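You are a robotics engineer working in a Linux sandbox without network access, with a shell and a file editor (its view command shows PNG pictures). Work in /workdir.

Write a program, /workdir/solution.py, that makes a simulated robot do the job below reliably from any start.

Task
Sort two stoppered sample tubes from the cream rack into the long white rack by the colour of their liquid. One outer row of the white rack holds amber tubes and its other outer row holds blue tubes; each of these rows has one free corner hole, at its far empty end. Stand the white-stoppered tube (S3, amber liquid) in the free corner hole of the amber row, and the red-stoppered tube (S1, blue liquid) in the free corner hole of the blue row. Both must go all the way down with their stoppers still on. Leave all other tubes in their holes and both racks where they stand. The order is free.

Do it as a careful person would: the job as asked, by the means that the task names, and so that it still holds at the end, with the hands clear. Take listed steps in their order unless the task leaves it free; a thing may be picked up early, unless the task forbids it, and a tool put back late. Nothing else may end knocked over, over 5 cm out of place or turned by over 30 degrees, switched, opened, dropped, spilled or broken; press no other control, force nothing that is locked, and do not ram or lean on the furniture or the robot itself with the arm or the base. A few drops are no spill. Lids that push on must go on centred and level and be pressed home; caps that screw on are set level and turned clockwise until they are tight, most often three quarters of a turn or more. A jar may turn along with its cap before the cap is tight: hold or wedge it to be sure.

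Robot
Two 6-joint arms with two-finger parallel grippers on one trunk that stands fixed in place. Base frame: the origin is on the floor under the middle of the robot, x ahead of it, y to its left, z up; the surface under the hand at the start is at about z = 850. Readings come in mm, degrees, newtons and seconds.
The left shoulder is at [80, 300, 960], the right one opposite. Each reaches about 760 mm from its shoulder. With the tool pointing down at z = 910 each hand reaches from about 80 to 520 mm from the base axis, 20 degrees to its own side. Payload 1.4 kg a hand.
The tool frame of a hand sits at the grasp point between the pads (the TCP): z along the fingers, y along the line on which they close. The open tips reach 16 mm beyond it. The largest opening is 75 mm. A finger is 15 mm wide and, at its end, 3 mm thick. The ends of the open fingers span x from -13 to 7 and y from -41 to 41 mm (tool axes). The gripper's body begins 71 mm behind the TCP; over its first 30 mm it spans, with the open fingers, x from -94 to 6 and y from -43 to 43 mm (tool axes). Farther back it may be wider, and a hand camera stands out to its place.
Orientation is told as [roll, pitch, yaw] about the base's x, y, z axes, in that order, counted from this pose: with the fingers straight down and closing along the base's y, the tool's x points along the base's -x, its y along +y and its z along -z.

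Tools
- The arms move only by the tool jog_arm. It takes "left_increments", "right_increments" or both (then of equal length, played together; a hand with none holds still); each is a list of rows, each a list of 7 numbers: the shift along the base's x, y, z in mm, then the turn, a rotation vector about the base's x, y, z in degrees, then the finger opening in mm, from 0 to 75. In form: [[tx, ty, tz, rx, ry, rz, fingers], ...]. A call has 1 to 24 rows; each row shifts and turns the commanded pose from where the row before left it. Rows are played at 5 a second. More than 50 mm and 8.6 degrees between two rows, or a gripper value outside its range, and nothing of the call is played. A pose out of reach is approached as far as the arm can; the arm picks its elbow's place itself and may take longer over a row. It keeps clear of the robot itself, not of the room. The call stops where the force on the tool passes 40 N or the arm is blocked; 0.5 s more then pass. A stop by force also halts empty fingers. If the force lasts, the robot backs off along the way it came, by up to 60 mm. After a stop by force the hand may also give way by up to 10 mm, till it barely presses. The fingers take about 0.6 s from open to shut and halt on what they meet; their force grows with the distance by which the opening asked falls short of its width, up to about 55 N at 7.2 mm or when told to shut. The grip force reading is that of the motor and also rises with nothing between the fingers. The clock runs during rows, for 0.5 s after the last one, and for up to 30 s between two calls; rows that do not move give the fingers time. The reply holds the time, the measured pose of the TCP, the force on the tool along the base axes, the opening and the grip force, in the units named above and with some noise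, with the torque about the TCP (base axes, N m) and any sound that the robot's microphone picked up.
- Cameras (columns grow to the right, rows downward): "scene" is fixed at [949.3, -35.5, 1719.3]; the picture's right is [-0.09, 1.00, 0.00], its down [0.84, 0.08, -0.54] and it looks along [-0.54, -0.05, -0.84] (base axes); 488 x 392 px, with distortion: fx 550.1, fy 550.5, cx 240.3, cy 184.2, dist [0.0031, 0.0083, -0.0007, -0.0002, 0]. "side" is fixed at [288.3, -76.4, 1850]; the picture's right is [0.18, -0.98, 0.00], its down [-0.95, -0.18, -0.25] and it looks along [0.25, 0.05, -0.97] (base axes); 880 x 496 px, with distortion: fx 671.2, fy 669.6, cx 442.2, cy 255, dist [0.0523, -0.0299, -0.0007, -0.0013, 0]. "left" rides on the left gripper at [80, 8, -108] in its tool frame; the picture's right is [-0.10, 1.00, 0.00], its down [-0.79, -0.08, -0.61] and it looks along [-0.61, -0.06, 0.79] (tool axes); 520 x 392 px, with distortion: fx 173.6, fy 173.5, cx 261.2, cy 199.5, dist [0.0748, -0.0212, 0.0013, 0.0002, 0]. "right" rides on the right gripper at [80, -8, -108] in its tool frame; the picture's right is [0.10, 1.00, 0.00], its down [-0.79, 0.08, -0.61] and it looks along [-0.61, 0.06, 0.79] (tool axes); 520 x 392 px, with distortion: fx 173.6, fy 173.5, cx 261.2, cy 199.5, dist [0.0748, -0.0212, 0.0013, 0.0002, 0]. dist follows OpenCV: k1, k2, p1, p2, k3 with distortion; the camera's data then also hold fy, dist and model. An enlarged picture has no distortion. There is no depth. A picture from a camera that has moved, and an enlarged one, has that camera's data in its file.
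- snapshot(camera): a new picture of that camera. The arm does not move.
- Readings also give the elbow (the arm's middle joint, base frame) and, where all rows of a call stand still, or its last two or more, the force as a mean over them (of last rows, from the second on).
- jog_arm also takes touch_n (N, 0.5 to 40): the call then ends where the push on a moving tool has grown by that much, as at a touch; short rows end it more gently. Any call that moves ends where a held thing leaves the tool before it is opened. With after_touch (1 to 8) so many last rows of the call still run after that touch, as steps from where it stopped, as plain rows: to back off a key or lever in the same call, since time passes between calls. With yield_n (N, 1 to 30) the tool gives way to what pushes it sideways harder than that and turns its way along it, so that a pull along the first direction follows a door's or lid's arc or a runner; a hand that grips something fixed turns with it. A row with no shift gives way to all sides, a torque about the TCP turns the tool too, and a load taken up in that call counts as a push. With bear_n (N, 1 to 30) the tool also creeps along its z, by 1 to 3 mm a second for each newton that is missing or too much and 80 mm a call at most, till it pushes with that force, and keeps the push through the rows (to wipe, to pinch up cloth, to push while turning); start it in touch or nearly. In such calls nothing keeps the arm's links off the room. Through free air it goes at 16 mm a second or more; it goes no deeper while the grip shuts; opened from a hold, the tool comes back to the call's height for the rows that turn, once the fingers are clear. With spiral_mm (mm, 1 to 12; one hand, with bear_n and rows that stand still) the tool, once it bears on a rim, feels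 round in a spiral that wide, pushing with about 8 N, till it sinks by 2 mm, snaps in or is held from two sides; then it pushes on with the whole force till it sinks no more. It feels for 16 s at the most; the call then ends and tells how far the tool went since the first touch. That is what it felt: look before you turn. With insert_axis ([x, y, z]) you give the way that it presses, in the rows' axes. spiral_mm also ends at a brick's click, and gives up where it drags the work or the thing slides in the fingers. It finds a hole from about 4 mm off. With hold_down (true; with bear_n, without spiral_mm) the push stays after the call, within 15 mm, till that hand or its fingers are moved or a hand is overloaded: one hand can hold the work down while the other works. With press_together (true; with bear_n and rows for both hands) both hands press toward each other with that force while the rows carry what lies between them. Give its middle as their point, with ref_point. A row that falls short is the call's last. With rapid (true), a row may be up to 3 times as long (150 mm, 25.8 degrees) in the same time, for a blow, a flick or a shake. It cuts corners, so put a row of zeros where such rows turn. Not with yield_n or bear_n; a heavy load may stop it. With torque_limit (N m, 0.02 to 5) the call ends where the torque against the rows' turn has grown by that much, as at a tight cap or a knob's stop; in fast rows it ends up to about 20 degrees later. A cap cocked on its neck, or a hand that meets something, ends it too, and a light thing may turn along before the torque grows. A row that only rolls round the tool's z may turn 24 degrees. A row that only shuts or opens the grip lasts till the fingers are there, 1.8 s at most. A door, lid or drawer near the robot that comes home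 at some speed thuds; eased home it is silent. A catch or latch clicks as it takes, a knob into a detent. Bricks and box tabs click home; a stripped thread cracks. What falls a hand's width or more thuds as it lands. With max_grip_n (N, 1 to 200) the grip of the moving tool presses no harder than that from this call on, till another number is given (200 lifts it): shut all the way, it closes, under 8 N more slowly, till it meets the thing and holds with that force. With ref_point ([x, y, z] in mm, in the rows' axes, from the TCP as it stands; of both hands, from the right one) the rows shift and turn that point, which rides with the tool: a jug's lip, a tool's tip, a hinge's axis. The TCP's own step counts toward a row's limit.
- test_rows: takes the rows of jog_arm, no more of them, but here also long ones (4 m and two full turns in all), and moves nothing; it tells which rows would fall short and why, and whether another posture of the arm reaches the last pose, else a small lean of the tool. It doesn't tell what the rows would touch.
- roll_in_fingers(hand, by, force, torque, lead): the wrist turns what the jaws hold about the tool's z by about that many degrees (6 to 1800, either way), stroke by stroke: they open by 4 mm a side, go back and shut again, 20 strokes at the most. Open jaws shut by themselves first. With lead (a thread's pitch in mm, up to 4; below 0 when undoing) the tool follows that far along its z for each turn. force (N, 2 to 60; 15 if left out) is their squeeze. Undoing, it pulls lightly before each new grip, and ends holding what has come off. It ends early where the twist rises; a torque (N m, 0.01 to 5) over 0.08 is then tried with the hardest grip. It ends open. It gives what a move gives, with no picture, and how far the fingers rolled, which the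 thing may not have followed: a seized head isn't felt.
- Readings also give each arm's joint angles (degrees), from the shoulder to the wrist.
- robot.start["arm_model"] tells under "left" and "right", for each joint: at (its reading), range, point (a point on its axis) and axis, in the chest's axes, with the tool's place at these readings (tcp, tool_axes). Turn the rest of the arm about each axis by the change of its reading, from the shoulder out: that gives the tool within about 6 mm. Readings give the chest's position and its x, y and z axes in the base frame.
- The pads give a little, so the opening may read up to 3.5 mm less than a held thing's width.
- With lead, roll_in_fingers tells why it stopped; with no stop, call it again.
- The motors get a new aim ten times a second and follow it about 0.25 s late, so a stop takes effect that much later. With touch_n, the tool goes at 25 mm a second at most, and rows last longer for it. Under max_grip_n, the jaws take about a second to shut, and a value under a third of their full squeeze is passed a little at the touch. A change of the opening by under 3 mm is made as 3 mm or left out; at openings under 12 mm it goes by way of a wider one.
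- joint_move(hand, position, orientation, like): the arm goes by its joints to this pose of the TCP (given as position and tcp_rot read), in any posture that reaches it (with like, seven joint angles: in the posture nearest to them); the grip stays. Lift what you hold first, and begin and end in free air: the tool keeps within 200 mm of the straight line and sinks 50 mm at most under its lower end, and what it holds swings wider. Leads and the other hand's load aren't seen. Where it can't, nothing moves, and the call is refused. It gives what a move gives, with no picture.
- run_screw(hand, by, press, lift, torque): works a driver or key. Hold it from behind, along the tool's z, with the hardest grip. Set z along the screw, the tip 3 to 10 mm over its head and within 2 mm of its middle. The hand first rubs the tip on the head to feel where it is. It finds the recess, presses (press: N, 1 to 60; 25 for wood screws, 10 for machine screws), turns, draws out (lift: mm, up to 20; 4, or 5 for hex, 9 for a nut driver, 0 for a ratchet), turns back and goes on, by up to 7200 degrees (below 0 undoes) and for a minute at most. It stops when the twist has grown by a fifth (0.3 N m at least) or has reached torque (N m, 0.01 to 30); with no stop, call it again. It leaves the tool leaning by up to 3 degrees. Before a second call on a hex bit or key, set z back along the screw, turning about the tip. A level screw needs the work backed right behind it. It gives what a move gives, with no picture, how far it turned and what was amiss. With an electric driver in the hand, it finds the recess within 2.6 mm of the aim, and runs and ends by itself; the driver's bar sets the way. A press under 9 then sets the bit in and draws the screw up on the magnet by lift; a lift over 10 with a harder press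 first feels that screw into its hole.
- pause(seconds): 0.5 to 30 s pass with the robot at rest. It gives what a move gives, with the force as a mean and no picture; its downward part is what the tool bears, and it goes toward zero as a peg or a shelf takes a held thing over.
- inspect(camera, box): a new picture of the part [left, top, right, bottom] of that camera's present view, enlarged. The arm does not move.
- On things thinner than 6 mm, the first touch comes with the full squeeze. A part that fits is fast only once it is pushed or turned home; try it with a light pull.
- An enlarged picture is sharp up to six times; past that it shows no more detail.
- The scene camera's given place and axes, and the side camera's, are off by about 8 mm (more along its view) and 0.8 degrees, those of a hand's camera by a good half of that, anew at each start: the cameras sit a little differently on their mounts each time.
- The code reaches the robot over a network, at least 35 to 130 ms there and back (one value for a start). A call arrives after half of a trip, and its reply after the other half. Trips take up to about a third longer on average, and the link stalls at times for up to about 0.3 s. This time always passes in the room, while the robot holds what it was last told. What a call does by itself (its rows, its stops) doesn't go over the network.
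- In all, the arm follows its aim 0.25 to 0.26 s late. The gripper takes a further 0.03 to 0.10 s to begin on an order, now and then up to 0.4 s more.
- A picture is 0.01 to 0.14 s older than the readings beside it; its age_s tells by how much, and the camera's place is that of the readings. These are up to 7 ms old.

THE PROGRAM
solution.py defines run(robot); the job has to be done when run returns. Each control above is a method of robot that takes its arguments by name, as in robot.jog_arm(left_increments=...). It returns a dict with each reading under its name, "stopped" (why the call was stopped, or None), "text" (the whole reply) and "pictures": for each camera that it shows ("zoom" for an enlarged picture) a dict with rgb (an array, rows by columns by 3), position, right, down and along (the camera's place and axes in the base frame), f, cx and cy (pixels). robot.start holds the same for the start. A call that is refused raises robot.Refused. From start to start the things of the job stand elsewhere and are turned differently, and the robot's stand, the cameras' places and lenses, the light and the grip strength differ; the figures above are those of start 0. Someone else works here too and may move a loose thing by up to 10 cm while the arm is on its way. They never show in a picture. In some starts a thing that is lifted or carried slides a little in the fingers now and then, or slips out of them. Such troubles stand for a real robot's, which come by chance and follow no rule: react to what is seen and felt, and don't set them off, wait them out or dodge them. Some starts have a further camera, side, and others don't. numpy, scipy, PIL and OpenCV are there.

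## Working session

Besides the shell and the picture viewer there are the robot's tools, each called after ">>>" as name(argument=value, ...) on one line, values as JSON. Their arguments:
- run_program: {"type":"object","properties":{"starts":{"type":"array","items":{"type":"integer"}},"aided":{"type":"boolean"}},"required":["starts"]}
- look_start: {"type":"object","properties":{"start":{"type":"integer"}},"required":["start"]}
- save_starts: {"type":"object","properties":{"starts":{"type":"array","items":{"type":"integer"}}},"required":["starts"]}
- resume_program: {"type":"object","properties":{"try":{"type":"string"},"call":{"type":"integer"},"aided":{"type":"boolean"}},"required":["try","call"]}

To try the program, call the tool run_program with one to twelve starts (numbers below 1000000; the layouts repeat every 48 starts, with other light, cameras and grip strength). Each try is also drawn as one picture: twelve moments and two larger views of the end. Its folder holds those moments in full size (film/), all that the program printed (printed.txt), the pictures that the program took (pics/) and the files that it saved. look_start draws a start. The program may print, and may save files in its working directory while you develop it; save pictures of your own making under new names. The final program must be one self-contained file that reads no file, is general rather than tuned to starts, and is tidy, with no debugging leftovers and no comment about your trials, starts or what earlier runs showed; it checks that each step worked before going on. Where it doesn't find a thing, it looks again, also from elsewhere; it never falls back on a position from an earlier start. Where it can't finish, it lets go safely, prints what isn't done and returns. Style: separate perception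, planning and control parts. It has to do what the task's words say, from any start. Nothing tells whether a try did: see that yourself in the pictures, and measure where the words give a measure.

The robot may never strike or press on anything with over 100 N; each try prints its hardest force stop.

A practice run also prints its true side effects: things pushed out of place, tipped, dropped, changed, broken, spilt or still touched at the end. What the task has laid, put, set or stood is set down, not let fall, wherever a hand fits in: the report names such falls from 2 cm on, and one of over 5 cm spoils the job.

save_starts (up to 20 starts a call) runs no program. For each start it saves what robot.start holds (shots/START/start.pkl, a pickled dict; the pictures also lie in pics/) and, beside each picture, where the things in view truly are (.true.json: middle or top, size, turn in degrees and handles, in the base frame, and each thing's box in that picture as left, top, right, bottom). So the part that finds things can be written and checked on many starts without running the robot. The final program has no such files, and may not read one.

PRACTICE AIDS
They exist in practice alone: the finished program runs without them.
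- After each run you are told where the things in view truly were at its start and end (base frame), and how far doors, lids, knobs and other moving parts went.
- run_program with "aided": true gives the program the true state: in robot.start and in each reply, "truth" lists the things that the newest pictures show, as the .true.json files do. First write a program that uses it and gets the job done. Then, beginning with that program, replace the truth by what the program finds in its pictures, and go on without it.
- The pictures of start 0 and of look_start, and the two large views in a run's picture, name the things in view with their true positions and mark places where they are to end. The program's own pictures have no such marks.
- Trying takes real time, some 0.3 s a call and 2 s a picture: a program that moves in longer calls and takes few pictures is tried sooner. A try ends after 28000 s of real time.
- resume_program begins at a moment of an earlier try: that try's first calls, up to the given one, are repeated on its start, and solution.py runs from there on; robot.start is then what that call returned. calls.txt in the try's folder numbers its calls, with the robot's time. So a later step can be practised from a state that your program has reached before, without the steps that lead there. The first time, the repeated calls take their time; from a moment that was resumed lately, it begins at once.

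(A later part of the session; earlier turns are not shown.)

View /workdir/v/a.png

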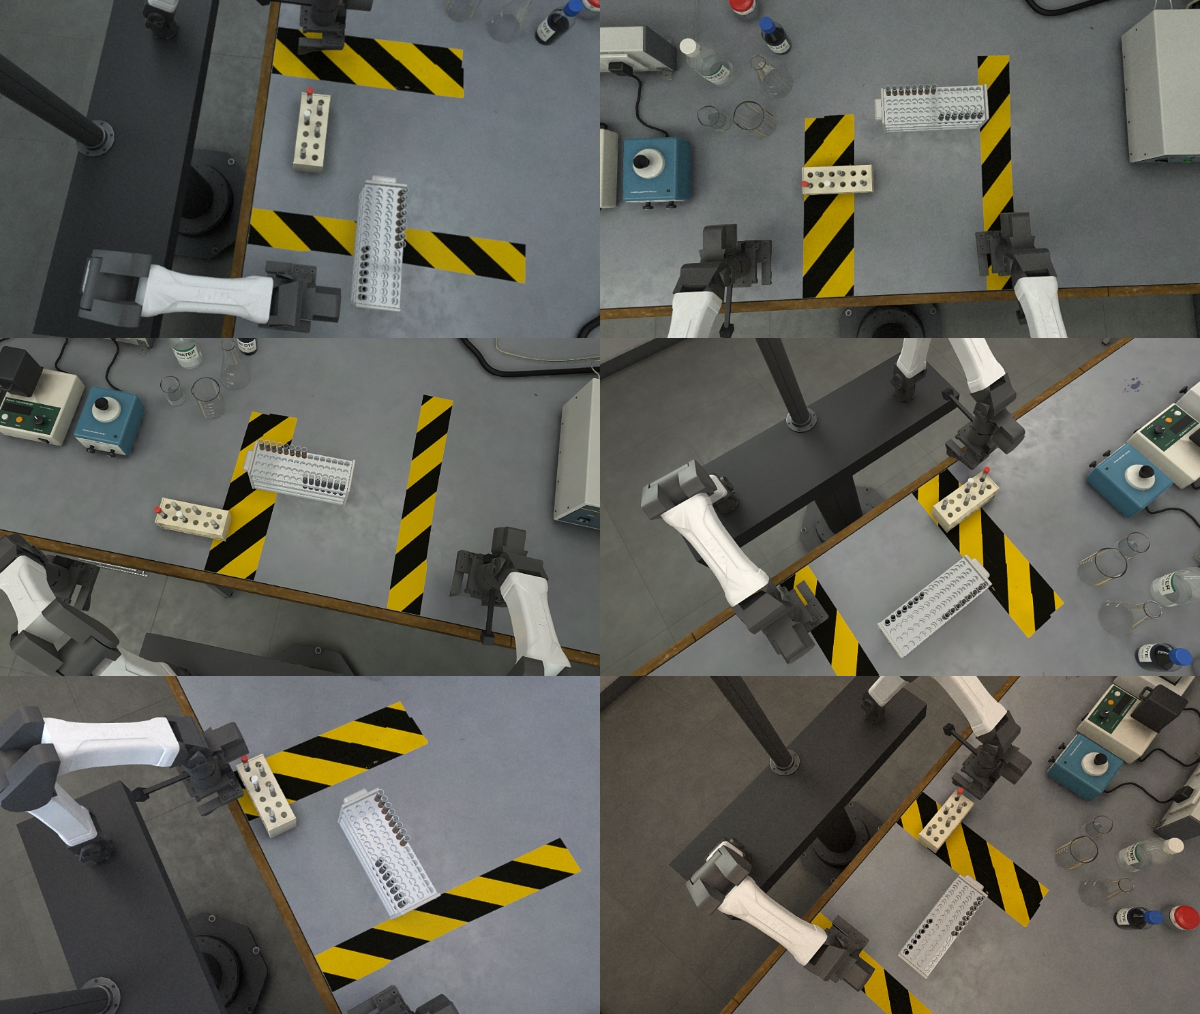

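```bash
cd /workdir && wc -l src/*.py && cat src/i_job.py
```

```text
   74 src/a_geometry.py
  170 src/b_models.py
  450 src/c_perception.py
  100 src/d_kinematics.py
  185 src/e_planner.py
   94 src/f_control.py
  234 src/g_hand.py
  247 src/h_skills.py
  177 src/i_job.py
 1731 total


# ----------------------------------------------------------------------------- the job

NAMES = {BLUE: "S1 (blue, red stopper)", AMBER: "S3 (amber, white stopper)"}
ATTEMPTS = 5


class Job:
    def __init__(self, robot):
        self.robot = robot
        self.hands = [Hand(robot, side) for side in ("left", "right")]
        self.cream, self.white = cream_rack(), white_rack()
        self.rows_read = False
        self.sources = {}   # the cream rack's hole of each sample
        self.done = set()

    def goal(self, colour):
        return Slot(self.white, self.white.goals[colour])

    def nearest_hand(self, rack, point=(0, 0)):
        return min(self.hands, key=lambda hand: np.linalg.norm(apply(hand.places[rack], (*point, 0)) - hand.chain.base))

    def other_hand(self, hand):
        return self.hands[hand is self.hands[0]]

    def park(self, hand):
        yaw = 40.0 if hand.side == "left" else -10.0
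        hand.travel(frame(tool_rotation(65, yaw), hand.chain.base + turn(np.radians(yaw) * UP) @ (420, 0, TRAVEL_Z + 10)))

    def get_ready(self, hand):
        """Lifts a hand off the table and finds how its camera sits."""
        if hand.pose[2, 3] < TABLE_Z + 100:
            hand.go(frame(None, 30 * UP) @ hand.command, frame(tool_rotation(25, 0), hand.command[:3, 3] + 140 * UP))
        for pitch, yaw in ((80, 0), (92, 0), (80, 15), (80, -15), (65, 0), (100, 0), (50, 0)):
            hand.go(frame(tool_rotation(pitch, yaw), hand.chain.base + (470, 0, TRAVEL_Z + 10)))
            hand.calibrate()
            if hand.calibrated:
                return
        raise Trouble(f"the {hand.side} camera doesn't see its fingertips")

    def survey(self):
        """Finds both racks with the fixed cameras."""
        for hand in self.hands:
            self.park(hand)
        cameras = [name for name in ("side", "scene") if name in self.robot.start["pictures"]]
        for rack, models in ((self.cream, [self.cream]), (self.white, [white_rack(), white_rack(mirrored=True)])):
            place = find_rack(self.robot, cameras, models)
            if place is None:
                raise Trouble(f"the {rack.name} rack isn't seen")
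            for hand in self.hands:
                hand.places[rack] = same_way_round(place, hand.places.get(rack, place))

    def read_rows(self):
        """Sees from near by which row of the white rack holds which colour, and at which end."""
        hand = self.nearest_hand(self.white)
        place = hand.places[self.white]
        hand.travel(look_pose(hand.chain, apply(place, 80 * UP), 300.0, 33.0))
        models = [white_rack(), white_rack(mirrored=True)]
        _, rack, pose = best_model(hand.snapshot(), models, inverse(hand.camera()) @ place, 0.2)
        score, rack, pose = best_model(hand.zoom(apply(pose, rack.corners)), models, pose, 0.02)
        if score < GOOD_FIT:
            raise Trouble("the white rack's rows aren't made out")
        hand.note(rack, pose)
        self.other_hand(hand).places[rack] = same_way_round(place, hand.places[rack])
        for each in self.hands:
            del each.places[self.white]
        self.white, self.rows_read = rack, True
        self.park(hand)

    def find_samples(self):
        """Sees from two sides what stands in the cream rack."""
        hand = self.nearest_hand(self.cream)
        self.park(self.other_hand(hand))
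        tubes, samples = read_rack([hand.look_at(Slot(self.cream, (0, 0)), aside) for aside in (14, -14)], self.cream)
        self.cream.tubes = {hole: self.cream.seat + TUBE_LENGTH + STOPPER_HEIGHT * (hole in samples.values())
                            for hole in tubes}
        self.sources = {colour: Slot(self.cream, hole) for colour, hole in samples.items()}

    def fetch(self, colour):
        """Takes a sample out of the cream rack, with the hand that suits it; returns that hand."""
        source, target = self.sources[colour], self.goal(colour)
        plan = min((plan_transfer(hand, source, target) for hand in self.hands), key=lambda plan: plan.cost)
        hand = plan.hand
        self.park(self.other_hand(hand))
        hand.look_at(source)
        plan = plan_transfer(hand, source, target)
        if plan.cost == np.inf:
            raise Trouble("neither hand reaches both holes")
        pick(plan, source, colour)
        del source.rack.tubes[source.hole]
        Pilot(hand, source).draw_out(11.0, pace=2.5)
        return hand

    def is_home(self, hand, colour):
        """Whether a sample is seen all the way down in its hole, with its stopper on."""
        goal = self.goal(colour)
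        for aside in (0, 15, -15):
            hand.look_at(goal, aside)
            tube = find_standing(hand.sight(goal.rack, slot_ends(goal)), *goal, colour, hand.cover(goal.rack))
            if tube is not None and abs(tube[2, 3] - goal.rack.seat) < 3.0:
                goal.rack.tubes[goal.hole] = goal.rack.seat + TUBE_LENGTH + STOPPER_HEIGHT
                return True
        return False

    def finish(self, hand):
        """Delivers the sample that a hand holds, and checks on it."""
        colour = hand.colour
        place(hand, self.other_hand(hand), self.goal(colour))
        if not self.is_home(hand, colour):
            raise Trouble(f"{NAMES[colour]} isn't seen all the way down in its hole")
        self.done.add(colour)

    def work(self):
        """Looks at how things stand, and does what is left to do."""
        for hand in self.hands:
            if not hand.calibrated:
                self.get_ready(hand)
        self.survey()
        if not self.rows_read:
            self.read_rows()
        for hand in self.hands:
            if hand.holding():
                self.finish(hand)
        self.find_samples()
        for colour in NAMES:
            if colour in self.done:
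                continue
            goal = self.goal(colour)
            if colour in self.sources:
                self.finish(self.fetch(colour))
            elif self.is_home(self.nearest_hand(goal.rack, goal.hole), colour):
                self.done.add(colour)
        if len(self.done) < len(NAMES):
            raise Trouble("a sample isn't seen in either rack")

    def back_off(self):
        """Takes both hands up out of the racks after something went wrong."""
        for hand in self.hands:
            if hand.opening == 0 and not hand.holding():
                hand.colour = hand.held = None
                hand.set_opening(RELEASE_OPENING)
            for slot in (self.goal(hand.colour), self.sources.get(hand.colour)) if hand.holding() else ():
                if slot and np.linalg.norm(Pilot(hand, slot).misalignment()[1]) < 8.0:
                    with contextlib.suppress(Trouble):
                        Pilot(hand, slot).draw_out(6.0)
            if hand.pose[2, 3] < TABLE_Z + 200:
                hand.rise(TABLE_Z + 210 - hand.pose[2, 3])

    def give_up(self, hand):
        """Frees a hand of its sample, which goes back into its hole or, failing that, onto the table."""
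        try:
            place(hand, self.other_hand(hand), self.sources[hand.colour])
        except (Trouble, self.robot.Refused):
            self.back_off()
            if hand.holding():
                lay_down(hand, self.cream)

    def run(self):
        for _ in range(ATTEMPTS):
            try:
                self.work()
                break
            except (Trouble, self.robot.Refused) as trouble:
                print(trouble)
                self.back_off()
        for hand in self.hands:
            if hand.holding():
                self.give_up(hand)
        for hand in self.hands:
            self.park(hand)
        for colour, name in NAMES.items():
            print(name, "is in its hole" if colour in self.done else "is NOT in its hole")


def run(robot):
    Job(robot).run()
```

```bash
cd /workdir && cat src/a_geometry.py src/b_models.py src/c_perception.py
```

```text
"""Moves two stoppered tubes from the cream rack to their corner holes in the white rack.

Parts: geometry, object models, perception, planning, control, and the job itself.
Lengths are in mm; angles are in radians unless a name or a comment says degrees.
"""
import contextlib
import itertools
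from collections import namedtuple

import cv2
import numpy as np
from scipy import fft, ndimage, optimize
from scipy.spatial.transform import Rotation

# ----------------------------------------------------------------------------- geometry

UP = np.array([0.0, 0.0, 1.0])
TOOL_DOWN = np.diag([-1.0, 1.0, -1.0])


def unit(v):
    v = np.asarray(v, float)
    return v / np.maximum(np.linalg.norm(v, axis=-1, keepdims=True), 1e-12)


def turn(vector):
    """Rotation matrix of a rotation vector."""
    return cv2.Rodrigues(np.asarray(vector, float).reshape(3, 1))[0]


def turn_vector(matrix):
    return Rotation.from_matrix(matrix).as_rotvec()


def turn_onto(a, b):
    """The smallest rotation that takes direction a to direction b."""
    axis = np.cross(a, b)
    return turn(unit(axis) * np.arctan2(np.linalg.norm(axis), np.dot(a, b)))


def frame(rotation=None, origin=(0, 0, 0)):
    """A 4 x 4 pose."""
    pose = np.eye(4)
    if rotation is not None:
        u, _, vt = np.linalg.svd(rotation)
        pose[:3, :3] = u @ vt
    pose[:3, 3] = origin
    return pose


def inverse(pose):
    return frame(pose[:3, :3].T, -pose[:3, :3].T @ pose[:3, 3])


def apply(pose, points):
    return np.asarray(points, float) @ pose[:3, :3].T + pose[:3, 3]


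def nudge(step, centre=(0, 0, 0)):
    """The motion that turns by step[3:] about centre and shifts by step[:3]."""
    pose = np.eye(4)
    pose[:3, :3] = turn(step[3:])
    pose[:3, 3] = centre - pose[:3, :3] @ centre + step[:3]
    return pose


def difference(a, b):
    """Shift and rotation vector that take pose b to pose a."""
    return np.r_[a[:3, 3] - b[:3, 3], turn_vector(a[:3, :3] @ b[:3, :3].T)]


def tool_rotation(pitch, yaw, roll=0.0):
    """Tool axes for angles in degrees; pitch 0 points down and pitch 90 ahead."""
    return Rotation.from_euler("xyz", [roll, -pitch, yaw], degrees=True).as_matrix() @ TOOL_DOWN


# ----------------------------------------------------------------------------- object models

TABLE_Z = 850.0
TUBE_RADIUS, TUBE_LENGTH = 6.0, 100.0
STOPPER_RADIUS, STOPPER_HEIGHT = 7.0, 11.0
LEDGE = 5.6     # over its round bottom a tube's wall begins with a step, which can catch on a hole's rim
WALL_PLAY, BOTTOM_PLAY = 0.9, 1.45      # how far off a hole's middle the wall, and the bottom, can be in it
TUBE_ENDS = np.outer((-8, 118), UP)      # a little beyond a stoppered tube, in its own frame
FILL_HEIGHT = 80.0      # of the open tubes, which are clear above it
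FINGER_EDGE, FINGER_REACH = 7.0, 16.0       # a fingertip's corner, along the tool's x and z
BLUE, AMBER, RED = range(3)


def line_samples(a, b, spacing=4.0):
    """Points on a straight edge, each followed by the edge's direction."""
    a, b = np.array(a, float), np.array(b, float)
    count = max(2, round(np.linalg.norm(b - a) / spacing))
    points = a + np.outer((np.arange(count) + 0.5) / count, b - a)
    return np.c_[points, np.tile(unit(b - a), (count, 1))]


def ring_samples(x, y, z, radius, count=12):
    """Points on a level circle, each followed by its tangent."""
    angle = (np.arange(count) + 0.5) * 2 * np.pi / count
    cos, sin, zero = np.cos(angle), np.sin(angle), np.zeros(count)
    return np.c_[x + radius * cos, y + radius * sin, zero + z, -sin, cos, zero]


class Rack:
    """A rack in its own frame: origin on the table under its middle, y along its rows."""

    def __init__(self, name, rows, columns, pitch, hole_radius, plates, shelves, half_width, ends, guide, seat):
        self.name, self.pitch = name, np.array(pitch)
        self.top, self.guide, self.seat = plates[0][1], guide, seat     # where a tube's bottom meets each plate
        grid = np.stack(np.meshgrid(np.arange(rows) - (rows - 1) / 2,
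                                    np.arange(columns) - (columns - 1) / 2, indexing="ij"), -1)
        self.holes = grid * self.pitch
        inner, outer, end_width, end_height = ends
        self.size = np.array([end_width, outer, end_height])
        self.boxes, rims, outline = [], [], []
        for low, high in plates:
            rims += [ring_samples(x, y, high, hole_radius) for x, y in self.holes.reshape(-1, 2)]
        for low, high in plates + shelves:
            self.boxes.append(((-half_width, -inner, low), (half_width, inner, high)))
            for x, z in itertools.product((-half_width, half_width), (low, high)):
                outline.append(line_samples((x, 2 - inner, z), (x, inner - 2, z)))
        for side in (-1, 1):
            near, far = sorted((side * inner, side * outer))
            self.boxes.append(((-end_width, near, 0), (end_width, far, end_height)))
            for y in (near, far):
                outline.append(line_samples((3 - end_width, y, end_height), (end_width - 3, y, end_height)))
                outline += [line_samples((x, y, 4), (x, y, end_height - 3)) for x in (-end_width, end_width)]
            outline.append(line_samples((3 - end_width, side * inner, self.top),
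                                        (end_width - 3, side * inner, self.top)))
        self.edges = np.vstack(rims + outline)
        self.is_rim = np.arange(len(self.edges)) < sum(map(len, rims))
        self.corners = np.array(list(itertools.product(*zip(self.size * (-1, -1, 0), self.size))))
        self.blocks = [((0, 0), (end_width, inner), self.top)]      # (middle, half size, top) of its solid parts
        self.blocks += [((0, side * (inner + outer) / 2), (end_width, (outer - inner) / 2), end_height)
                        for side in (-1, 1)]
        self.tubes = {}     # hole: top of the tube that stands in it
        self.marks = np.zeros((0, 5))   # (x, y, z, colour, weight): where a colour should or shouldn't show

    def hidden(self, points, eye, by_tubes=True):
        """Which points the rack's own parts hide from an eye (all in the rack's frame)."""
        ray = eye - points
        ray[np.abs(ray) < 1e-6] = 1e-6
        hidden = np.zeros(len(points), bool)
        for low, high in self.boxes:
            a, b = (np.add(low, 0.15) - points) / ray, (np.subtract(high, 0.15) - points) / ray
            enter, leave = np.minimum(a, b).max(1), np.maximum(a, b).min(1)
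            hidden |= (enter < leave) & (leave > 0)
        for hole, top in self.tubes.items() if by_tubes else []:
            opaque = top if top > self.seat + TUBE_LENGTH else self.seat + FILL_HEIGHT
            hidden |= behind_tube(points, eye, hole, self.seat, opaque, TUBE_RADIUS + 0.4)
        return hidden


def behind_tube(points, eye, axis, low, high, radius):
    """Which points an upright cylinder hides from an eye."""
    ray, offset = eye - points, points[:, :2] - axis
    flat = (ray[:, :2] ** 2).sum(1) + 1e-9
    nearest = -(offset * ray[:, :2]).sum(1) / flat
    depth = radius ** 2 - ((offset + nearest[:, None] * ray[:, :2]) ** 2).sum(1)
    half = np.sqrt(np.maximum(depth, 0) / flat)
    a, b = (np.array([[low], [high]]) - points[:, 2]) / (ray[:, 2] + 1e-9)
    enter = np.maximum(np.maximum(nearest - half, np.minimum(a, b)), 0)
    return (depth > 0) & (enter < np.minimum(nearest + half, np.maximum(a, b)))


def cream_rack():
    return Rack("cream", 2, 6, (26.0, 26.0), 6.8, plates=[(57.0, 60.0), (22.0, 25.0)], shelves=[(1.4, 4.4)],
                half_width=32.0, ends=(80.5, 84.0, 32.4, 61.7), guide=25.0, seat=5.0)


def white_rack(mirrored=False):
    """The white rack, amber tubes in its +x row; mirrored tells at which end they stand."""
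    rack = Rack("white", 4, 15, (21.5, 15.13), 6.7, plates=[(91.5, 103.0), (57.5, 69.1)],
                shelves=[(26.6, 36.2), (3.0, 15.2)], half_width=41.8, ends=(117.7, 124.7, 42.0, 115.0),
                guide=69.1, seat=37.0)
    rack.blocks += [((0, side * 134), (24, 10), 111.0) for side in (-1, 1)]     # a handle, at either end
    marks, rack.goals = [], {}
    for colour, row, count in ((AMBER, rack.holes[-1, ::-1], 8), (BLUE, rack.holes[0], 7)):
        row = row * (1, -1 if mirrored else 1)
        rack.goals[colour] = tuple(row[-1])
        rack.tubes.update({(x, y): rack.seat + TUBE_LENGTH for x, y in row[:count]})
        for index, (x, y) in enumerate(row[:-1]):
            marks += [(x, y, z, colour, 1 if index < count else -1) for z in (45, 74, 81, 105, 109)]
    rack.marks = np.array(marks, float)
    return rack


def tube_edges(eye):
    """The edges that a stoppered tube shows to an eye, in its own frame: z along it from its bottom."""
    front = unit(eye * (1, 1, 0))
    side = np.cross(UP, front)
    edges = []
    for radius, low, high, spacing in ((5.2, 8, 51, 2.5), (6.0, 6, 71, 5.0), (5.05, 95.5, 98.5, 1.0),
                                       (STOPPER_RADIUS, 101, 110, 1.5)):
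        edges += [line_samples(x * side + low * UP, x * side + high * UP, spacing) for x in (-radius, radius)]
    for radius, z in ((5.2, 9.5), (5.2, 52.5), (6.05, 72.0), (6.05, 86.0), (4.1, 92.3), (6.7, 100.3), (6.5, 111.0)):
        ring = ring_samples(0, 0, z, radius, 28)
        far_side = (z > 110 and eye[2] > z) or (90 < z < 95 and eye[2] < z)
        edges.append(ring[ring[:, :3] @ front * (-1 if far_side else 1) > 0.6 * radius])
    down = np.cross(side, unit(eye - TUBE_RADIUS * UP))
    angle = np.linspace(-1.2, 1.2, 13)[:, None]
    for radius in (TUBE_RADIUS, 5.15):
        edges.append(np.c_[TUBE_RADIUS * UP + radius * (np.cos(angle) * down + np.sin(angle) * side),
                           np.cos(angle) * side - np.sin(angle) * down])
    return np.vstack(edges)


def liquid_marks(eye):
    """Points (x, y, z, weight) where the liquid's colour should, or shouldn't, show to an eye."""
    front = unit(eye * (1, 1, 0))
    side = np.cross(UP, front)
    marks = [(*(x * side + z * UP), weight) for z in range(18, 48, 3)
             for x, weight in ((-7, -1), (-4, 1), (0, 1), (4, 1), (7, -1))]
    marks += [(*(5 * front + x * side + z * UP), weight) for x in (-2, 0, 2)
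              for z, weight in ((6, -1), (8, -1), (16, 1), (48, 1), (50, 1), (62, -1))]
    return np.array(marks)


def finger_size(z):
    """A finger's thickness, and the x of its back, at a place along the tool's z."""
    return np.interp(-z, (-16, 8, 45, 71), (3, 8, 27, 30)), 0.93 * z - 21


def behind_fingers(points, eye, opening):
    """Which points the fingers hide from an eye (all in the tool's frame)."""
    x, y, z = np.moveaxis(points[:, None] + np.arange(1.0, 50.0)[:, None] * unit(eye - points)[:, None], -1, 0)
    thickness, back = finger_size(z)
    depth = np.abs(y) - opening / 2
    return ((z < FINGER_REACH) & (x > back) & (x < FINGER_EDGE) & (depth > 0.5) & (depth < thickness)).any(1)


def gripper_points(opening, camera_y):
    """Points (tool frame) on those sides of the gripper that come near things, each with a margin to keep."""
    points = []
    for z, side in itertools.product(np.arange(FINGER_REACH, -72, -4), (-1, 1)):
        thickness, back = finger_size(z)
        points += [(FINGER_EDGE, side * (opening / 2 + y), z, 0) for y in np.linspace(0, thickness, 5)]
        points += [(x, side * (opening / 2 + thickness), z, 0) for x in np.arange(0, back, -6)[:6]]
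    points += [(x, y, z, 2) for x, y in [(7, y) for y in range(-45, 46, 6)] + [(-10, -45), (-10, 45)]
               for z in range(-71, -102, -6)]
    points += [(x, camera_y * x / 85, -120, 9) for x in range(0, 80, 6)]
    points += [(x, camera_y + y, z, 5) for x, y, z in itertools.product((72, 86, 100), (-11, 0, 11), (-107, -120, -133))]
    return np.array(points, float)


# ----------------------------------------------------------------------------- perception

GOOD_FIT, FAIR_FIT, WEAK_FIT = 0.6, 0.45, 0.25      # least scores of a rack: searched for, expected, followed


def ramp(value, low, high):
    return np.clip((value - low) / (high - low), 0, 1)


def sample(image, pixels):
    """Values of an image at any array of (u, v) places; zero outside it."""
    flat = np.asarray(pixels, np.float32).reshape(-1, 2)
    padded = np.zeros((-(-max(len(flat), 1) // 1024) * 1024, 2), np.float32)
    padded[:len(flat)] = np.clip(flat, -1e4, 1e4)
    values = cv2.remap(image, padded.reshape(-1, 1024, 2), None, cv2.INTER_LINEAR)
    return values.reshape((-1,) + image.shape[2:])[:len(flat)].reshape(pixels.shape[:-1] + image.shape[2:])


def log_gradients(rgb, blur):
    image = np.log(cv2.GaussianBlur(rgb.astype(np.float32), (0, 0), blur) + 25)
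    return [cv2.Sobel(image, cv2.CV_32F, dx, 1 - dx) * (blur / 8) for dx in (1, 0)]


def orientation_field(gx, gy):
    """Edge direction as (cos 2a, sin 2a), of length near one on any clear edge, dark or light."""
    xx, yy, xy = (gx * gx).sum(-1), (gy * gy).sum(-1), (gx * gy).sum(-1)
    return np.dstack([xx - yy, 2 * xy]) / (xx + yy + 0.018 ** 2)[..., None]


class View:
    """One picture without distortion, with the pose that its camera is said to have."""

    def __init__(self, picture):
        self.rgb = np.ascontiguousarray(picture["rgb"])
        self.size = np.array(self.rgb.shape[1::-1])
        self.f = float(picture["f"])
        self.centre = np.array([picture["cx"], picture["cy"]], float)
        self.pose = frame(np.c_[picture["right"], picture["down"], picture["along"]], picture["position"])
        if "dist" in picture:
            matrix = np.array([[self.f, 0, self.centre[0]], [0, picture["fy"], self.centre[1]], [0, 0, 1]])
            wanted = matrix.copy()
            wanted[1, 1] = self.f
            self.rgb = cv2.undistort(self.rgb, matrix, np.array(picture["dist"], float), None, wanted)
        self.gx, self.gy = log_gradients(self.rgb, 0.9)
        self.field = orientation_field(self.gx, self.gy)
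        red, green, blue = np.moveaxis(np.log(cv2.GaussianBlur(self.rgb.astype(np.float32), (0, 0), 0.7) + 12), -1, 0)
        red -= np.clip(np.median(red - green), -0.2, 0.2)       # most things in view are grey: this is the cast
        blue -= np.clip(np.median(blue - green), -0.05, 0.1)
        self.colours = np.dstack([
            ramp(blue - np.maximum(red, green), 0.15, 0.45),
            ramp(red - green, 0.22, 0.38) * ramp(green - blue, 0.12, 0.3),
            ramp(red - green, 0.5, 0.8) * ramp(green - blue, 0.4, 0.2)])

    def pixels(self, points):
        """Where points, given in the camera's frame, lie in the picture."""
        return self.centre + self.f * points[..., :2] / np.maximum(points[..., 2:], 1e-3)

    def inside(self, pixels, margin=3):
        return ((pixels >= margin) & (pixels <= self.size - 1 - margin)).all(-1)

    def outline(self, pose, edges):
        """Pixels and unit normals of edge samples of a thing with this pose in the camera's frame."""
        points = apply(pose, edges[:, :3])
        pixels = self.pixels(points)
        along = unit(self.pixels(points + 0.1 * edges[:, 3:] @ pose[:3, :3].T) - pixels)
< truncated lines 312-424 >
... max((fit.refine(start, (3, 3, 2, 2, 1.2), every=every) for start in starts), key=fit.score)
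    fit = RackFit(view, rack, best)
    while True:
        shifts = [(0, side * rack.pitch[1], 0) for side in (-1, 1)] + [(side * rack.pitch[0], 0, 0) for side in (-1, 1)]
        rival = max((fit.refine(best @ frame(None, shift), (2, 1.2), every=every) for shift in shifts), key=fit.score)
        if fit.score(rival) < fit.score(best) + 0.005:
            break
        best = rival
    fit = RackFit(view, rack, best)
    best = fit.refine(best, (2, 1.5, 1.0, 0.8, 0.6))
    return best, fit.score(best)


def follow_rack(view, rack, pose):
    """As fit_rack, for a pose that is known to a millimetre or two."""
    fit = RackFit(view, rack, pose)
    if len(fit.edges) < 60:
        return pose, 0.0
    pose = fit.refine(pose, (3, 2, 2, 1.2, 1.0, 0.8, 0.6), spread=(0.4, 0.002))
    return pose, fit.score(pose)


def standing(pose):
    """The nearest pose of a thing that stands level on the table."""
    yaw = np.arctan2(pose[1, 0] - pose[0, 1], pose[0, 0] + pose[1, 1])
    return frame(turn(yaw * UP), (*pose[:2, 3], TABLE_Z))


def same_way_round(place, other):
    """A rack's place, with its two ends taken for each other if that agrees better with another place."""
    return place if place[:3, 0] @ other[:3, 0] > 0 else place @ frame(turn(np.pi * UP))


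def scan_table(view, rack, count, area=((200, -520), (1000, 680)), cell=2.0):
    """Likely places of a rack anywhere on the table: matches its top plate in a view from above."""
    x, y = (np.arange(low, high, cell) for low, high in zip(*area))
    plane = np.stack(np.broadcast_arrays(x[None], y[:, None], TABLE_Z + rack.top), -1)
    pixels = view.pixels(apply(inverse(view.pose), plane))
    field = orientation_field(*log_gradients(sample(view.rgb, pixels), 0.6))
    field *= ndimage.binary_erosion(view.inside(pixels), iterations=2)[..., None]
    spectrum = fft.fft2(field[..., 0] + 1j * field[..., 1])
    edges = rack.edges[np.abs(rack.edges[:, 2] - rack.top) < 0.01]
    best, best_yaw = np.full(field.shape[:2], -1.0), np.zeros(field.shape[:2])
    for yaw in np.arange(0, np.pi, 1.6 * cell / rack.size[1]):
        spin = turn(yaw * UP)[:2, :2]
        columns, rows = np.rint(edges[:, :2] @ spin.T / cell).astype(int).T
        template = np.zeros(field.shape[:2], np.complex64)
        np.add.at(template, (rows, columns), -((edges[:, 3:5] @ spin.T) @ (1, 1j)) ** 2)
        match = fft.ifft2(spectrum * np.conj(fft.fft2(template))).real / len(edges)
        best_yaw[match > best] = yaw
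        best = np.maximum(best, match)
    peaks = np.argwhere(best == ndimage.maximum_filter(best, 25))
    peaks = peaks[np.argsort(-best[tuple(peaks.T)])[:count]]
    return [(best[row, column], frame(turn(best_yaw[row, column] * UP), (x[column], y[row], TABLE_Z)))
            for row, column in peaks]


def find_mount(view, mount, opening):
    """The camera's pose on the tool, from where the two dark fingertips show; None if they don't."""
    tips = np.array([[FINGER_EDGE, side * (opening / 2 + 1.8), FINGER_REACH] for side in (-1, 1)])
    grey = cv2.GaussianBlur(view.rgb.max(2), (0, 0), 1.0)
    dark = cv2.threshold(grey, 0, 1, cv2.THRESH_BINARY_INV + cv2.THRESH_OTSU)[1]
    labels = cv2.connectedComponents(dark)[1]
    found = []
    for tip in tips:
        face = tip - list(itertools.product((0, 8, 16), (-4, 0, 4), (20, 26, 32)))
        columns, rows = np.clip(view.pixels(apply(inverse(mount), face)), 0, view.size - 1).astype(int).T
        votes = np.bincount(labels[rows, columns], minlength=2)[1:]
        if not votes.any():
            return None
        finger = np.argwhere(labels == votes.argmax() + 1)[:, ::-1]
        end, stem = view.pixels(apply(inverse(mount), [tip, tip - (0, 0, 10)]))
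        height = finger @ unit(end - stem)
        found.append(finger[height > height.max() - 2.5].mean(0))

    def misses(origin):
        return (view.pixels(apply(inverse(frame(mount[:3, :3], origin)), tips)) - found).ravel()

    fit = optimize.least_squares(misses, mount[:3, 3])
    if np.abs(fit.fun).max() > 0.008 * view.f or np.linalg.norm(fit.x - mount[:3, 3]) > 35:
        return None
    return frame(mount[:3, :3], fit.x)


class TubeFit:
    """Fits a stoppered tube to several pictures.

    Each sight is a view with its camera's pose; all poses are in one frame. The spread tells how far the
    tube may be off along and about the axes of the pivot, a pose in that frame.
    """

    def __init__(self, sights, colour, pose, pivot, spread, hidden=None):
        self.colour, self.start, self.pivot, self.spread = colour, pose, pivot, np.asarray(spread, float)
        self.sights = []
        for view, camera in sights:
            eye = apply(inverse(pose), camera[:3, 3])
            edges, marks = tube_edges(eye), liquid_marks(eye)
            if hidden is not None:
                edges, marks = (part[~hidden(apply(pose, part[:, :3]), camera[:3, 3])] for part in (edges, marks))
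            self.sights.append((view, inverse(camera), edges, marks, view.f / np.linalg.norm(eye - 50 * UP)))

    def pose(self, step):
        pose = self.pivot @ nudge(step) @ inverse(self.pivot) @ self.start
        return frame(pose[:3, :3], pose[:3, 3])

    def scores(self, steps, sights, blur=0.0):
        """How well edges and colour agree with the sights after each of these steps (blur in mm)."""
        spins = Rotation.from_rotvec(steps[:, 3:]).as_matrix().astype(np.float32)
        local = inverse(self.pivot) @ self.start
        edge_sum, edge_count, colour_sum, colour_count = 0.0, 0.0, 0.0, 0.0
        for view, to_camera, edges, marks, scale in sights:
            field, colours = view.field, np.ascontiguousarray(view.colours[..., self.colour])
            if blur:
                field, colours = (cv2.GaussianBlur(image, (0, 0), blur * scale) for image in (field, colours))
                field *= np.sqrt(max(blur * scale, 1))
            points = apply(local, np.r_[edges[:, :3], marks[:, :3]]) @ spins.transpose(0, 2, 1) + steps[:, None, :3]
            pixels = view.pixels(apply(to_camera @ self.pivot, points))
            inside = view.inside(pixels)
            wanted = doubled(view.outline(to_camera @ self.start, edges)[1])
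            edge_sum += ((sample(field, pixels[:, :len(edges)]) * wanted).sum(-1) * inside[:, :len(edges)]).sum(1)
            colour_sum += sample(colours, pixels[:, len(edges):]) @ marks[:, 3]
            edge_count += inside[:, :len(edges)].sum(1).mean()
            colour_count += (inside[:, len(edges):] @ (marks[:, 3] > 0).astype(float)).mean()
        return edge_sum / max(edge_count, 30), colour_sum / max(colour_count, 15)

    def merit(self, steps, blur=0.0):
        edges, colour = self.scores(steps, self.sights, blur)
        return edges + 0.4 * colour - 0.004 * ((steps / self.spread) ** 2).sum(1)

    def refine(self, step, reaches):
        """Pulls the tube's edges onto those of the pictures."""
        prior = np.diag(1 / self.spread ** 2)
        for reach in reaches:
            pose, rows, gaps, trust = self.pose(step), [], [], []
            for view, to_camera, edges, _, scale in self.sights:
                pixels, normals = view.outline(to_camera @ pose, edges)
                gap, clearness = view.nearest_edges(pixels, normals, max(reach * scale, 1.0))
                points = apply(to_camera @ pose, edges[:, :3])
                slope = np.c_[normals, -(normals * points[:, :2] / points[:, 2:]).sum(1)] * view.f / points[:, 2:]
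                slope = slope @ (to_camera @ self.pivot)[:3, :3] / scale
                arms = apply(inverse(self.pivot) @ pose, edges[:, :3]) - step[:3]
                rows.append(np.c_[slope, np.cross(arms, slope)])
                gaps.append(gap / scale)
                trust.append(clearness / (0.3 ** 2 + (1.5 / scale) ** 2 + reach ** 2))
            jacobian, gaps, trust = np.vstack(rows), np.concatenate(gaps), np.concatenate(trust)
            change = np.zeros(6)
            for width in (reach, reach / 1.5, reach / 2):
                weights = trust / (1 + ((gaps - jacobian @ change) / width) ** 2)
                information = jacobian.T @ (jacobian * weights[:, None]) + prior
                change = np.linalg.solve(information, jacobian.T @ (weights * gaps) - prior @ step)
            step = step + change
        return step

    def best(self):
        """The tube's pose, the score of its edges in each sight, and that of its colour."""
        dice = np.random.default_rng(0)
        steps, spread = np.zeros((1, 6)), self.spread
        for blur, kept in ((1.6, 30), (1.0, 20), (0.6, 12), (0.4, 6)):
            steps = np.r_[steps, steps[dice.integers(len(steps), size=900)] + dice.normal(size=(900, 6)) * spread]
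            steps = steps[np.argsort(-self.merit(steps, blur))[:kept]]
            spread = np.minimum(self.spread, blur * np.repeat([0.9, 0.016], 3))
        steps = np.array([self.refine(step, (1.0, 0.7, 0.5, 0.4, 0.3)) for step in (np.zeros(6), *steps)])
        step = steps[None, self.merit(steps).argmax()]
        edges = [self.scores(step, [sight])[0][0] for sight in self.sights]
        return self.pose(step[0]), edges, self.scores(step, self.sights)[1][0]


def hole_evidence(view, rack, pose, hole):
    """How much a hole seems to hold a tube, a stopper, and each colour (all about 0 to 1)."""
    foot = np.r_[hole, rack.seat]
    eye = inverse(pose)[:3, 3]
    tube = pose @ frame(None, foot)
    side = np.cross(UP, unit((eye - foot) * (1, 1, 0)))
    glass = [line_samples(x * side + 62 * UP, x * side + 98 * UP, 3.0) for x in (-5.7, 5.7)]
    glass += [ring_samples(0, 0, TUBE_LENGTH, 5.8, 20)]
    stopper = tube_edges(eye - foot)
    leans = [frame(turn((a, b, 0))) for a, b in itertools.product(np.linspace(-0.027, 0.027, 7), repeat=2)]
    shapes = []
    for edges in (np.vstack(glass), stopper[stopper[:, 2] > 92]):
        outlines = (view.outline(tube @ lean, edges) for lean in leans)
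        shapes.append(max((sample(view.field, pixels) * doubled(normals)).sum(1).mean() for pixels, normals in outlines))
    liquid = foot + [x * side + z * UP for x in (-3, 0, 3) for z in range(12, 52, 3)]
    liquid = liquid[~rack.hidden(liquid, eye, by_tubes=False)]
    head = foot + [x * side + z * UP for x in (-3, 0, 3) for z in (103, 106, 109)]
    blue, amber, _ = sample(view.colours, view.pixels(apply(pose, liquid))).sum(0) / max(len(liquid), 6)
    return *shapes, blue, amber, sample(view.colours, view.pixels(apply(pose, head)))[:, RED].mean()


def read_rack(sights, rack):
    """The holes that hold a tube, and of those the hole of each sample that is seen, by its liquid's colour.

    Each sight is a view and the rack's pose in it; a tube behind an empty hole misleads only one of them.
    """
    holes = [tuple(hole) for hole in rack.holes.reshape(-1, 2)]
    evidence = np.array([[hole_evidence(view, rack, pose, hole) for hole in holes] for view, pose in sights])
    glass, stopper, blue, amber, red = evidence.mean(0).T
    glass = (glass + evidence[..., 0].min(0)) / 2
    likeness = {BLUE: stopper + 0.5 * red + 0.3 * blue, AMBER: stopper - 0.5 * red + 0.3 * amber}
    samples = {colour: holes[scores.argmax()] for colour, scores in likeness.items()
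               if scores.max() > 0.5 and (red[scores.argmax()] > 0.4) == (colour == BLUE)}
    return [hole for hole, score in zip(holes, glass) if score > 0.29 or hole in samples.values()], samples


def find_standing(sight, rack, hole, colour, hidden):
    """The pose of a stoppered tube in a hole, on its seat or caught on the guide plate; None if none shows there."""
    starts = [frame(None, (*hole, height)) for height in (rack.seat, rack.guide - LEDGE)]
    spread = (0.6, 0.6, 3.0, 0.022, 0.022, 0.001)
    tube, edges, _ = max((TubeFit([sight], colour, start, start, spread, hidden).best() for start in starts),
                         key=lambda fit: fit[1])
    return tube if edges[0] > 0.42 else None


class HoleCentre:
    """Where a hole's middle is felt to be, against where it is seen, from the places that a tube takes in it."""

    def __init__(self, likeliest=(0, 0)):
        self.grid = np.stack(np.meshgrid(*[np.arange(-2.5, 2.55, 0.1)] * 2, indexing="ij"), -1)
        self.belief = np.exp(-0.5 * ((self.grid - likeliest) ** 2).sum(-1) / 0.6 ** 2)

    def note(self, place, nearest, farthest):
        """Takes in that the middle lies within this range of distances from a place."""
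        distance = np.linalg.norm(self.grid - place, axis=-1)
        self.belief *= 0.05 + np.exp(-0.5 * ((distance - np.clip(distance, nearest, farthest)) / 0.3) ** 2)
        self.belief /= self.belief.max()

    def aim(self):
        return self.grid.reshape(-1, 2)[ndimage.gaussian_filter(self.belief, 4.0).argmax()]


def enlarge(robot, camera, lens, points, margin=8.0):
    """An enlarged picture of points that are given in the camera's frame; lens is any whole view of that camera."""
    pixels = np.clip(lens.pixels(points), 0, lens.size)
    low, high = pixels.min(0) - margin, pixels.max(0) + margin
    half = lens.size / 2 * np.clip(((high - low) / lens.size).max(), 1 / 6, 1)
    middle = np.clip((low + high) / 2, half, lens.size - half)
    box = [*map(float, middle - half), *map(float, middle + half)]
    return View(robot.inspect(camera=camera, box=box)["pictures"]["zoom"])


def best_model(view, models, pose, swing):
    """Fits each model of a rack, either way round if there are several: the best score, its model and its pose."""
    ways = [pose @ frame(turn(half_turns * np.pi * UP)) for half_turns in range(len(models))]
    fits = [(rack, *fit_rack(view, rack, way, swing)) for rack, way in itertools.product(models, ways)]
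    rack, pose, score = max(fits, key=lambda fit: fit[2])
    return score, rack, pose


def search_rack(robot, camera, whole, models):
    """Looks for a rack all over a camera's whole view: its score, the model that fits, and its pose in the camera."""
    best = (0.0, None, None)
    for _, guess in scan_table(whole, models[0], 3):
        guess = inverse(whole.pose) @ guess
        view = enlarge(robot, camera, whole, apply(guess, models[0].corners))
        swing = min(12.0 / np.linalg.norm(guess[:3, 3]), 0.04)
        best = max(best, best_model(view, models, guess, swing), key=lambda entry: entry[0])
        if best[0] > GOOD_FIT:
            break
    return best


def find_rack(robot, cameras, models):
    """The place on the table of the rack that one of these models fits, by the fixed cameras; None if unseen."""
    best_score, best_place = 0.5, None
    for camera in cameras:
        whole = View(robot.snapshot(camera=camera)["pictures"][camera])
        score, _, pose = search_rack(robot, camera, whole, models)
        if score > best_score:
            best_score, best_place = score, standing(whole.pose @ pose)
        if score > GOOD_FIT:
            break
    return best_place
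```

```bash
cd /workdir && sed -n 60,190p src/c_perception.py
```

```text
    def inside(self, pixels, margin=3):
        return ((pixels >= margin) & (pixels <= self.size - 1 - margin)).all(-1)

    def outline(self, pose, edges):
        """Pixels and unit normals of edge samples of a thing with this pose in the camera's frame."""
        points = apply(pose, edges[:, :3])
        pixels = self.pixels(points)
        along = unit(self.pixels(points + 0.1 * edges[:, 3:] @ pose[:3, :3].T) - pixels)
        return pixels, along[:, ::-1] * (-1, 1)

    def nearest_edges(self, pixels, normals, reach):
        """For each pixel, how far along its normal the best edge lies, and that edge's clearness (0 to 1)."""
        steps = np.linspace(-reach - 0.7, reach + 0.7, 2 * int(np.ceil(reach * 1.4)) + 3)
        places = pixels[:, None] + steps[:, None] * normals[:, None]
        gx, gy = sample(self.gx, places), sample(self.gy, places)
        nx, ny = normals[:, None, :1], normals[:, None, 1:]
        across = np.linalg.norm(gx * nx + gy * ny, axis=-1)
        along = np.linalg.norm(gx * ny - gy * nx, axis=-1)
        middle = across[:, 1:-1]
        peak = (middle >= across[:, :-2]) & (middle > across[:, 2:]) & (middle > 2 * along[:, 1:-1])
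        clearness = peak * middle ** 2 / (middle ** 2 + 0.015 ** 2)
        best = (clearness * np.exp(-1.2 * (steps[1:-1] / reach) ** 2)).argmax(1)
        rows = np.arange(len(pixels))
        a, b, c = (across[rows, best + i] for i in range(3))
        fraction = np.clip(0.5 * (a - c) / np.minimum(a - 2 * b + c, -1e-9), -0.5, 0.5)
        return steps[best + 1] + fraction * (steps[1] - steps[0]), clearness[rows, best] * self.inside(pixels)


def doubled(normals):
    return np.stack([normals[..., 0] ** 2 - normals[..., 1] ** 2, 2 * normals[..., 0] * normals[..., 1]], -1)


class RackFit:
    """Fits a rack to one picture. Its poses take rack points into the camera's frame."""

    def __init__(self, view, rack, pose):
        self.view, self.rack = view, rack
        eye = inverse(pose)[:3, 3]
        pixels = view.pixels(apply(pose, rack.edges[:, :3]))
        margin = -0.15 * view.size[0]
        shown = ~rack.hidden(rack.edges[:, :3], eye) & view.inside(pixels, margin)
        shown &= ~rack.is_rim | (unit(eye - rack.edges[:, :3])[:, 2] > 0.12)    # rims seen edge-on run together
        self.edges, self.is_rim = rack.edges[shown], rack.is_rim[shown]
        facing = rack.marks[:, :3] + 5.5 * unit((eye - rack.marks[:, :3]) * (1, 1, 0))
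        self.marks = np.c_[facing, rack.marks[:, 3:]][~rack.hidden(facing, eye, by_tubes=False)]
        self.middle = self.edges[:, :3].mean(0) if len(self.edges) else np.zeros(3)
        self.scale = view.f / max(apply(pose, self.middle)[2], 50)      # pixels per mm

    def colour_score(self, colours, pixels):
        """How well the colours at the marks' pixels (last but one axis) agree with the marks."""
        weights = self.marks[:, 4]
        values = sample(colours, pixels)[..., np.arange(len(weights)), self.marks[:, 3].astype(int)]
        return values @ weights / max((weights > 0).sum(), 1)

    def score(self, pose):
        """Share of the edges that are found where this pose puts them, and the colours' agreement."""
        pixels, normals = self.view.outline(pose, self.edges)
        inside = self.view.inside(pixels)
        agreement = (sample(self.view.field, pixels) * doubled(normals)).sum(1) * inside
        edges = agreement.sum() / max(inside.sum(), 0.6 * len(inside), 60)
        return edges + 0.25 * self.colour_score(self.view.colours, self.view.pixels(apply(pose, self.marks[:, :3])))

    def refine(self, pose, reaches, spread=(15.0, 0.06), every=1):
        """Pulls the model's edges onto the picture's; spread (mm, rad) is how far the pose may be off."""
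        view, edges = self.view, self.edges[::every]
        trust = np.where(self.is_rim[::every], 1.0, 0.5)
        prior = np.diag(np.repeat(1 / np.square(spread), 3))
        moved = np.zeros(6)
        for reach in reaches:
            reach = max(reach * self.scale, 1.5)
            pixels, normals = view.outline(pose, edges)
            gaps, clearness = view.nearest_edges(pixels, normals, reach)
            points, centre = apply(pose, edges[:, :3]), apply(pose, self.middle)
            depth = np.maximum(points[:, 2:], 1.0)
            slope = np.c_[normals, -(normals * points[:, :2] / depth).sum(1)] * view.f / depth
            jacobian = np.c_[slope, np.cross(points - centre, slope)]
            step = np.zeros(6)
            for width in (reach / 1.5, reach / 3, reach / 4):
                weights = trust * clearness / (1 + ((gaps - jacobian @ step) / width) ** 2) / (3 * reach) ** 2 * 4
                information = jacobian.T @ (jacobian * weights[:, None]) + prior
                step = np.linalg.solve(information, jacobian.T @ (weights * gaps) - prior @ moved)
            pose, moved = nudge(step, centre) @ pose, moved + step
        return pose

    def guesses(self, pose, swing, count):
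        """The likeliest poses if the camera is turned by up to swing and stands a little elsewhere."""
        view, edges = self.view, self.edges[::max(1, len(self.edges) // 260)]
        field = cv2.GaussianBlur(view.field, (0, 0), max(1.1 * self.scale, 0.8))
        colours = cv2.GaussianBlur(view.colours, (0, 0), max(2.0 * self.scale, 0.8))
        centre = apply(pose, self.middle)
        sight = unit(centre)
        side = unit(np.cross(sight, (0, 1, 0)))
        axes = np.array([side, np.cross(sight, side), sight])
        half = int(np.ceil(swing * np.linalg.norm(centre) / 2.2))
        grid = np.stack(np.meshgrid(*[np.linspace(-swing, swing, 2 * half + 1)] * 2), -1)
        pans = Rotation.from_rotvec(grid.reshape(-1, 2) @ axes[:2]).as_matrix().astype(np.float32)
        variants = [np.zeros(4)]
        if swing > 0.04:
            variants += [np.array(v) for v in itertools.product((-.04, .04), (-.04, .04), (-.04, 0, .04), (-.03, .03))]
        found = []
        for variant in variants:
            start = nudge(np.r_[variant[3] * centre, variant[:3] @ axes], centre) @ pose
            wanted = doubled(view.outline(start, edges)[1]).astype(np.float32)
            points = apply(start, np.r_[edges[:, :3], self.marks[:, :3]]).astype(np.float32)
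            pixels = view.pixels(points @ pans.transpose(0, 2, 1))
            scores = sample(field, pixels[:, :len(edges)]).reshape(len(pans), -1) @ wanted.ravel() / len(edges)
            scores = (scores + 0.15 * self.colour_score(colours, pixels[:, len(edges):])).reshape(grid.shape[:2])
            peaks = np.flatnonzero(scores == ndimage.maximum_filter(scores, 3))
            found += [(scores.flat[i], frame(pans[i].astype(float)) @ start)
                      for i in peaks[np.argsort(-scores.flat[peaks])[:3]]]
        return [pose for _, pose in sorted(found, key=lambda entry: -entry[0])[:count]]


def fit_rack(view, rack, pose, swing):
    """The rack's pose in the camera's frame, near the given one, and the score of that fit."""
    fit = RackFit(view, rack, pose)
    if len(fit.edges) < 60:
        return pose, 0.0
    starts = fit.guesses(pose, swing, 10 if swing > 0.04 else 3)
    every = max(1, len(fit.edges) // 500)
    best = max((fit.refine(start, (3, 3, 2, 2, 1.2), every=every) for start in starts), key=fit.score)
    fit = RackFit(view, rack, best)
    while True:
        shifts = [(0, side * rack.pitch[1], 0) for side in (-1, 1)] + [(side * rack.pitch[0], 0, 0) for side in (-1, 1)]
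        rival = max((fit.refine(best @ frame(None, shift), (2, 1.2), every=every) for shift in shifts), key=fit.score)
        if fit.score(rival) < fit.score(best) + 0.005:
            break
        best = rival
    fit = RackFit(view, rack, best)
    best = fit.refine(best, (2, 1.5, 1.0, 0.8, 0.6))
    return best, fit.score(best)
```

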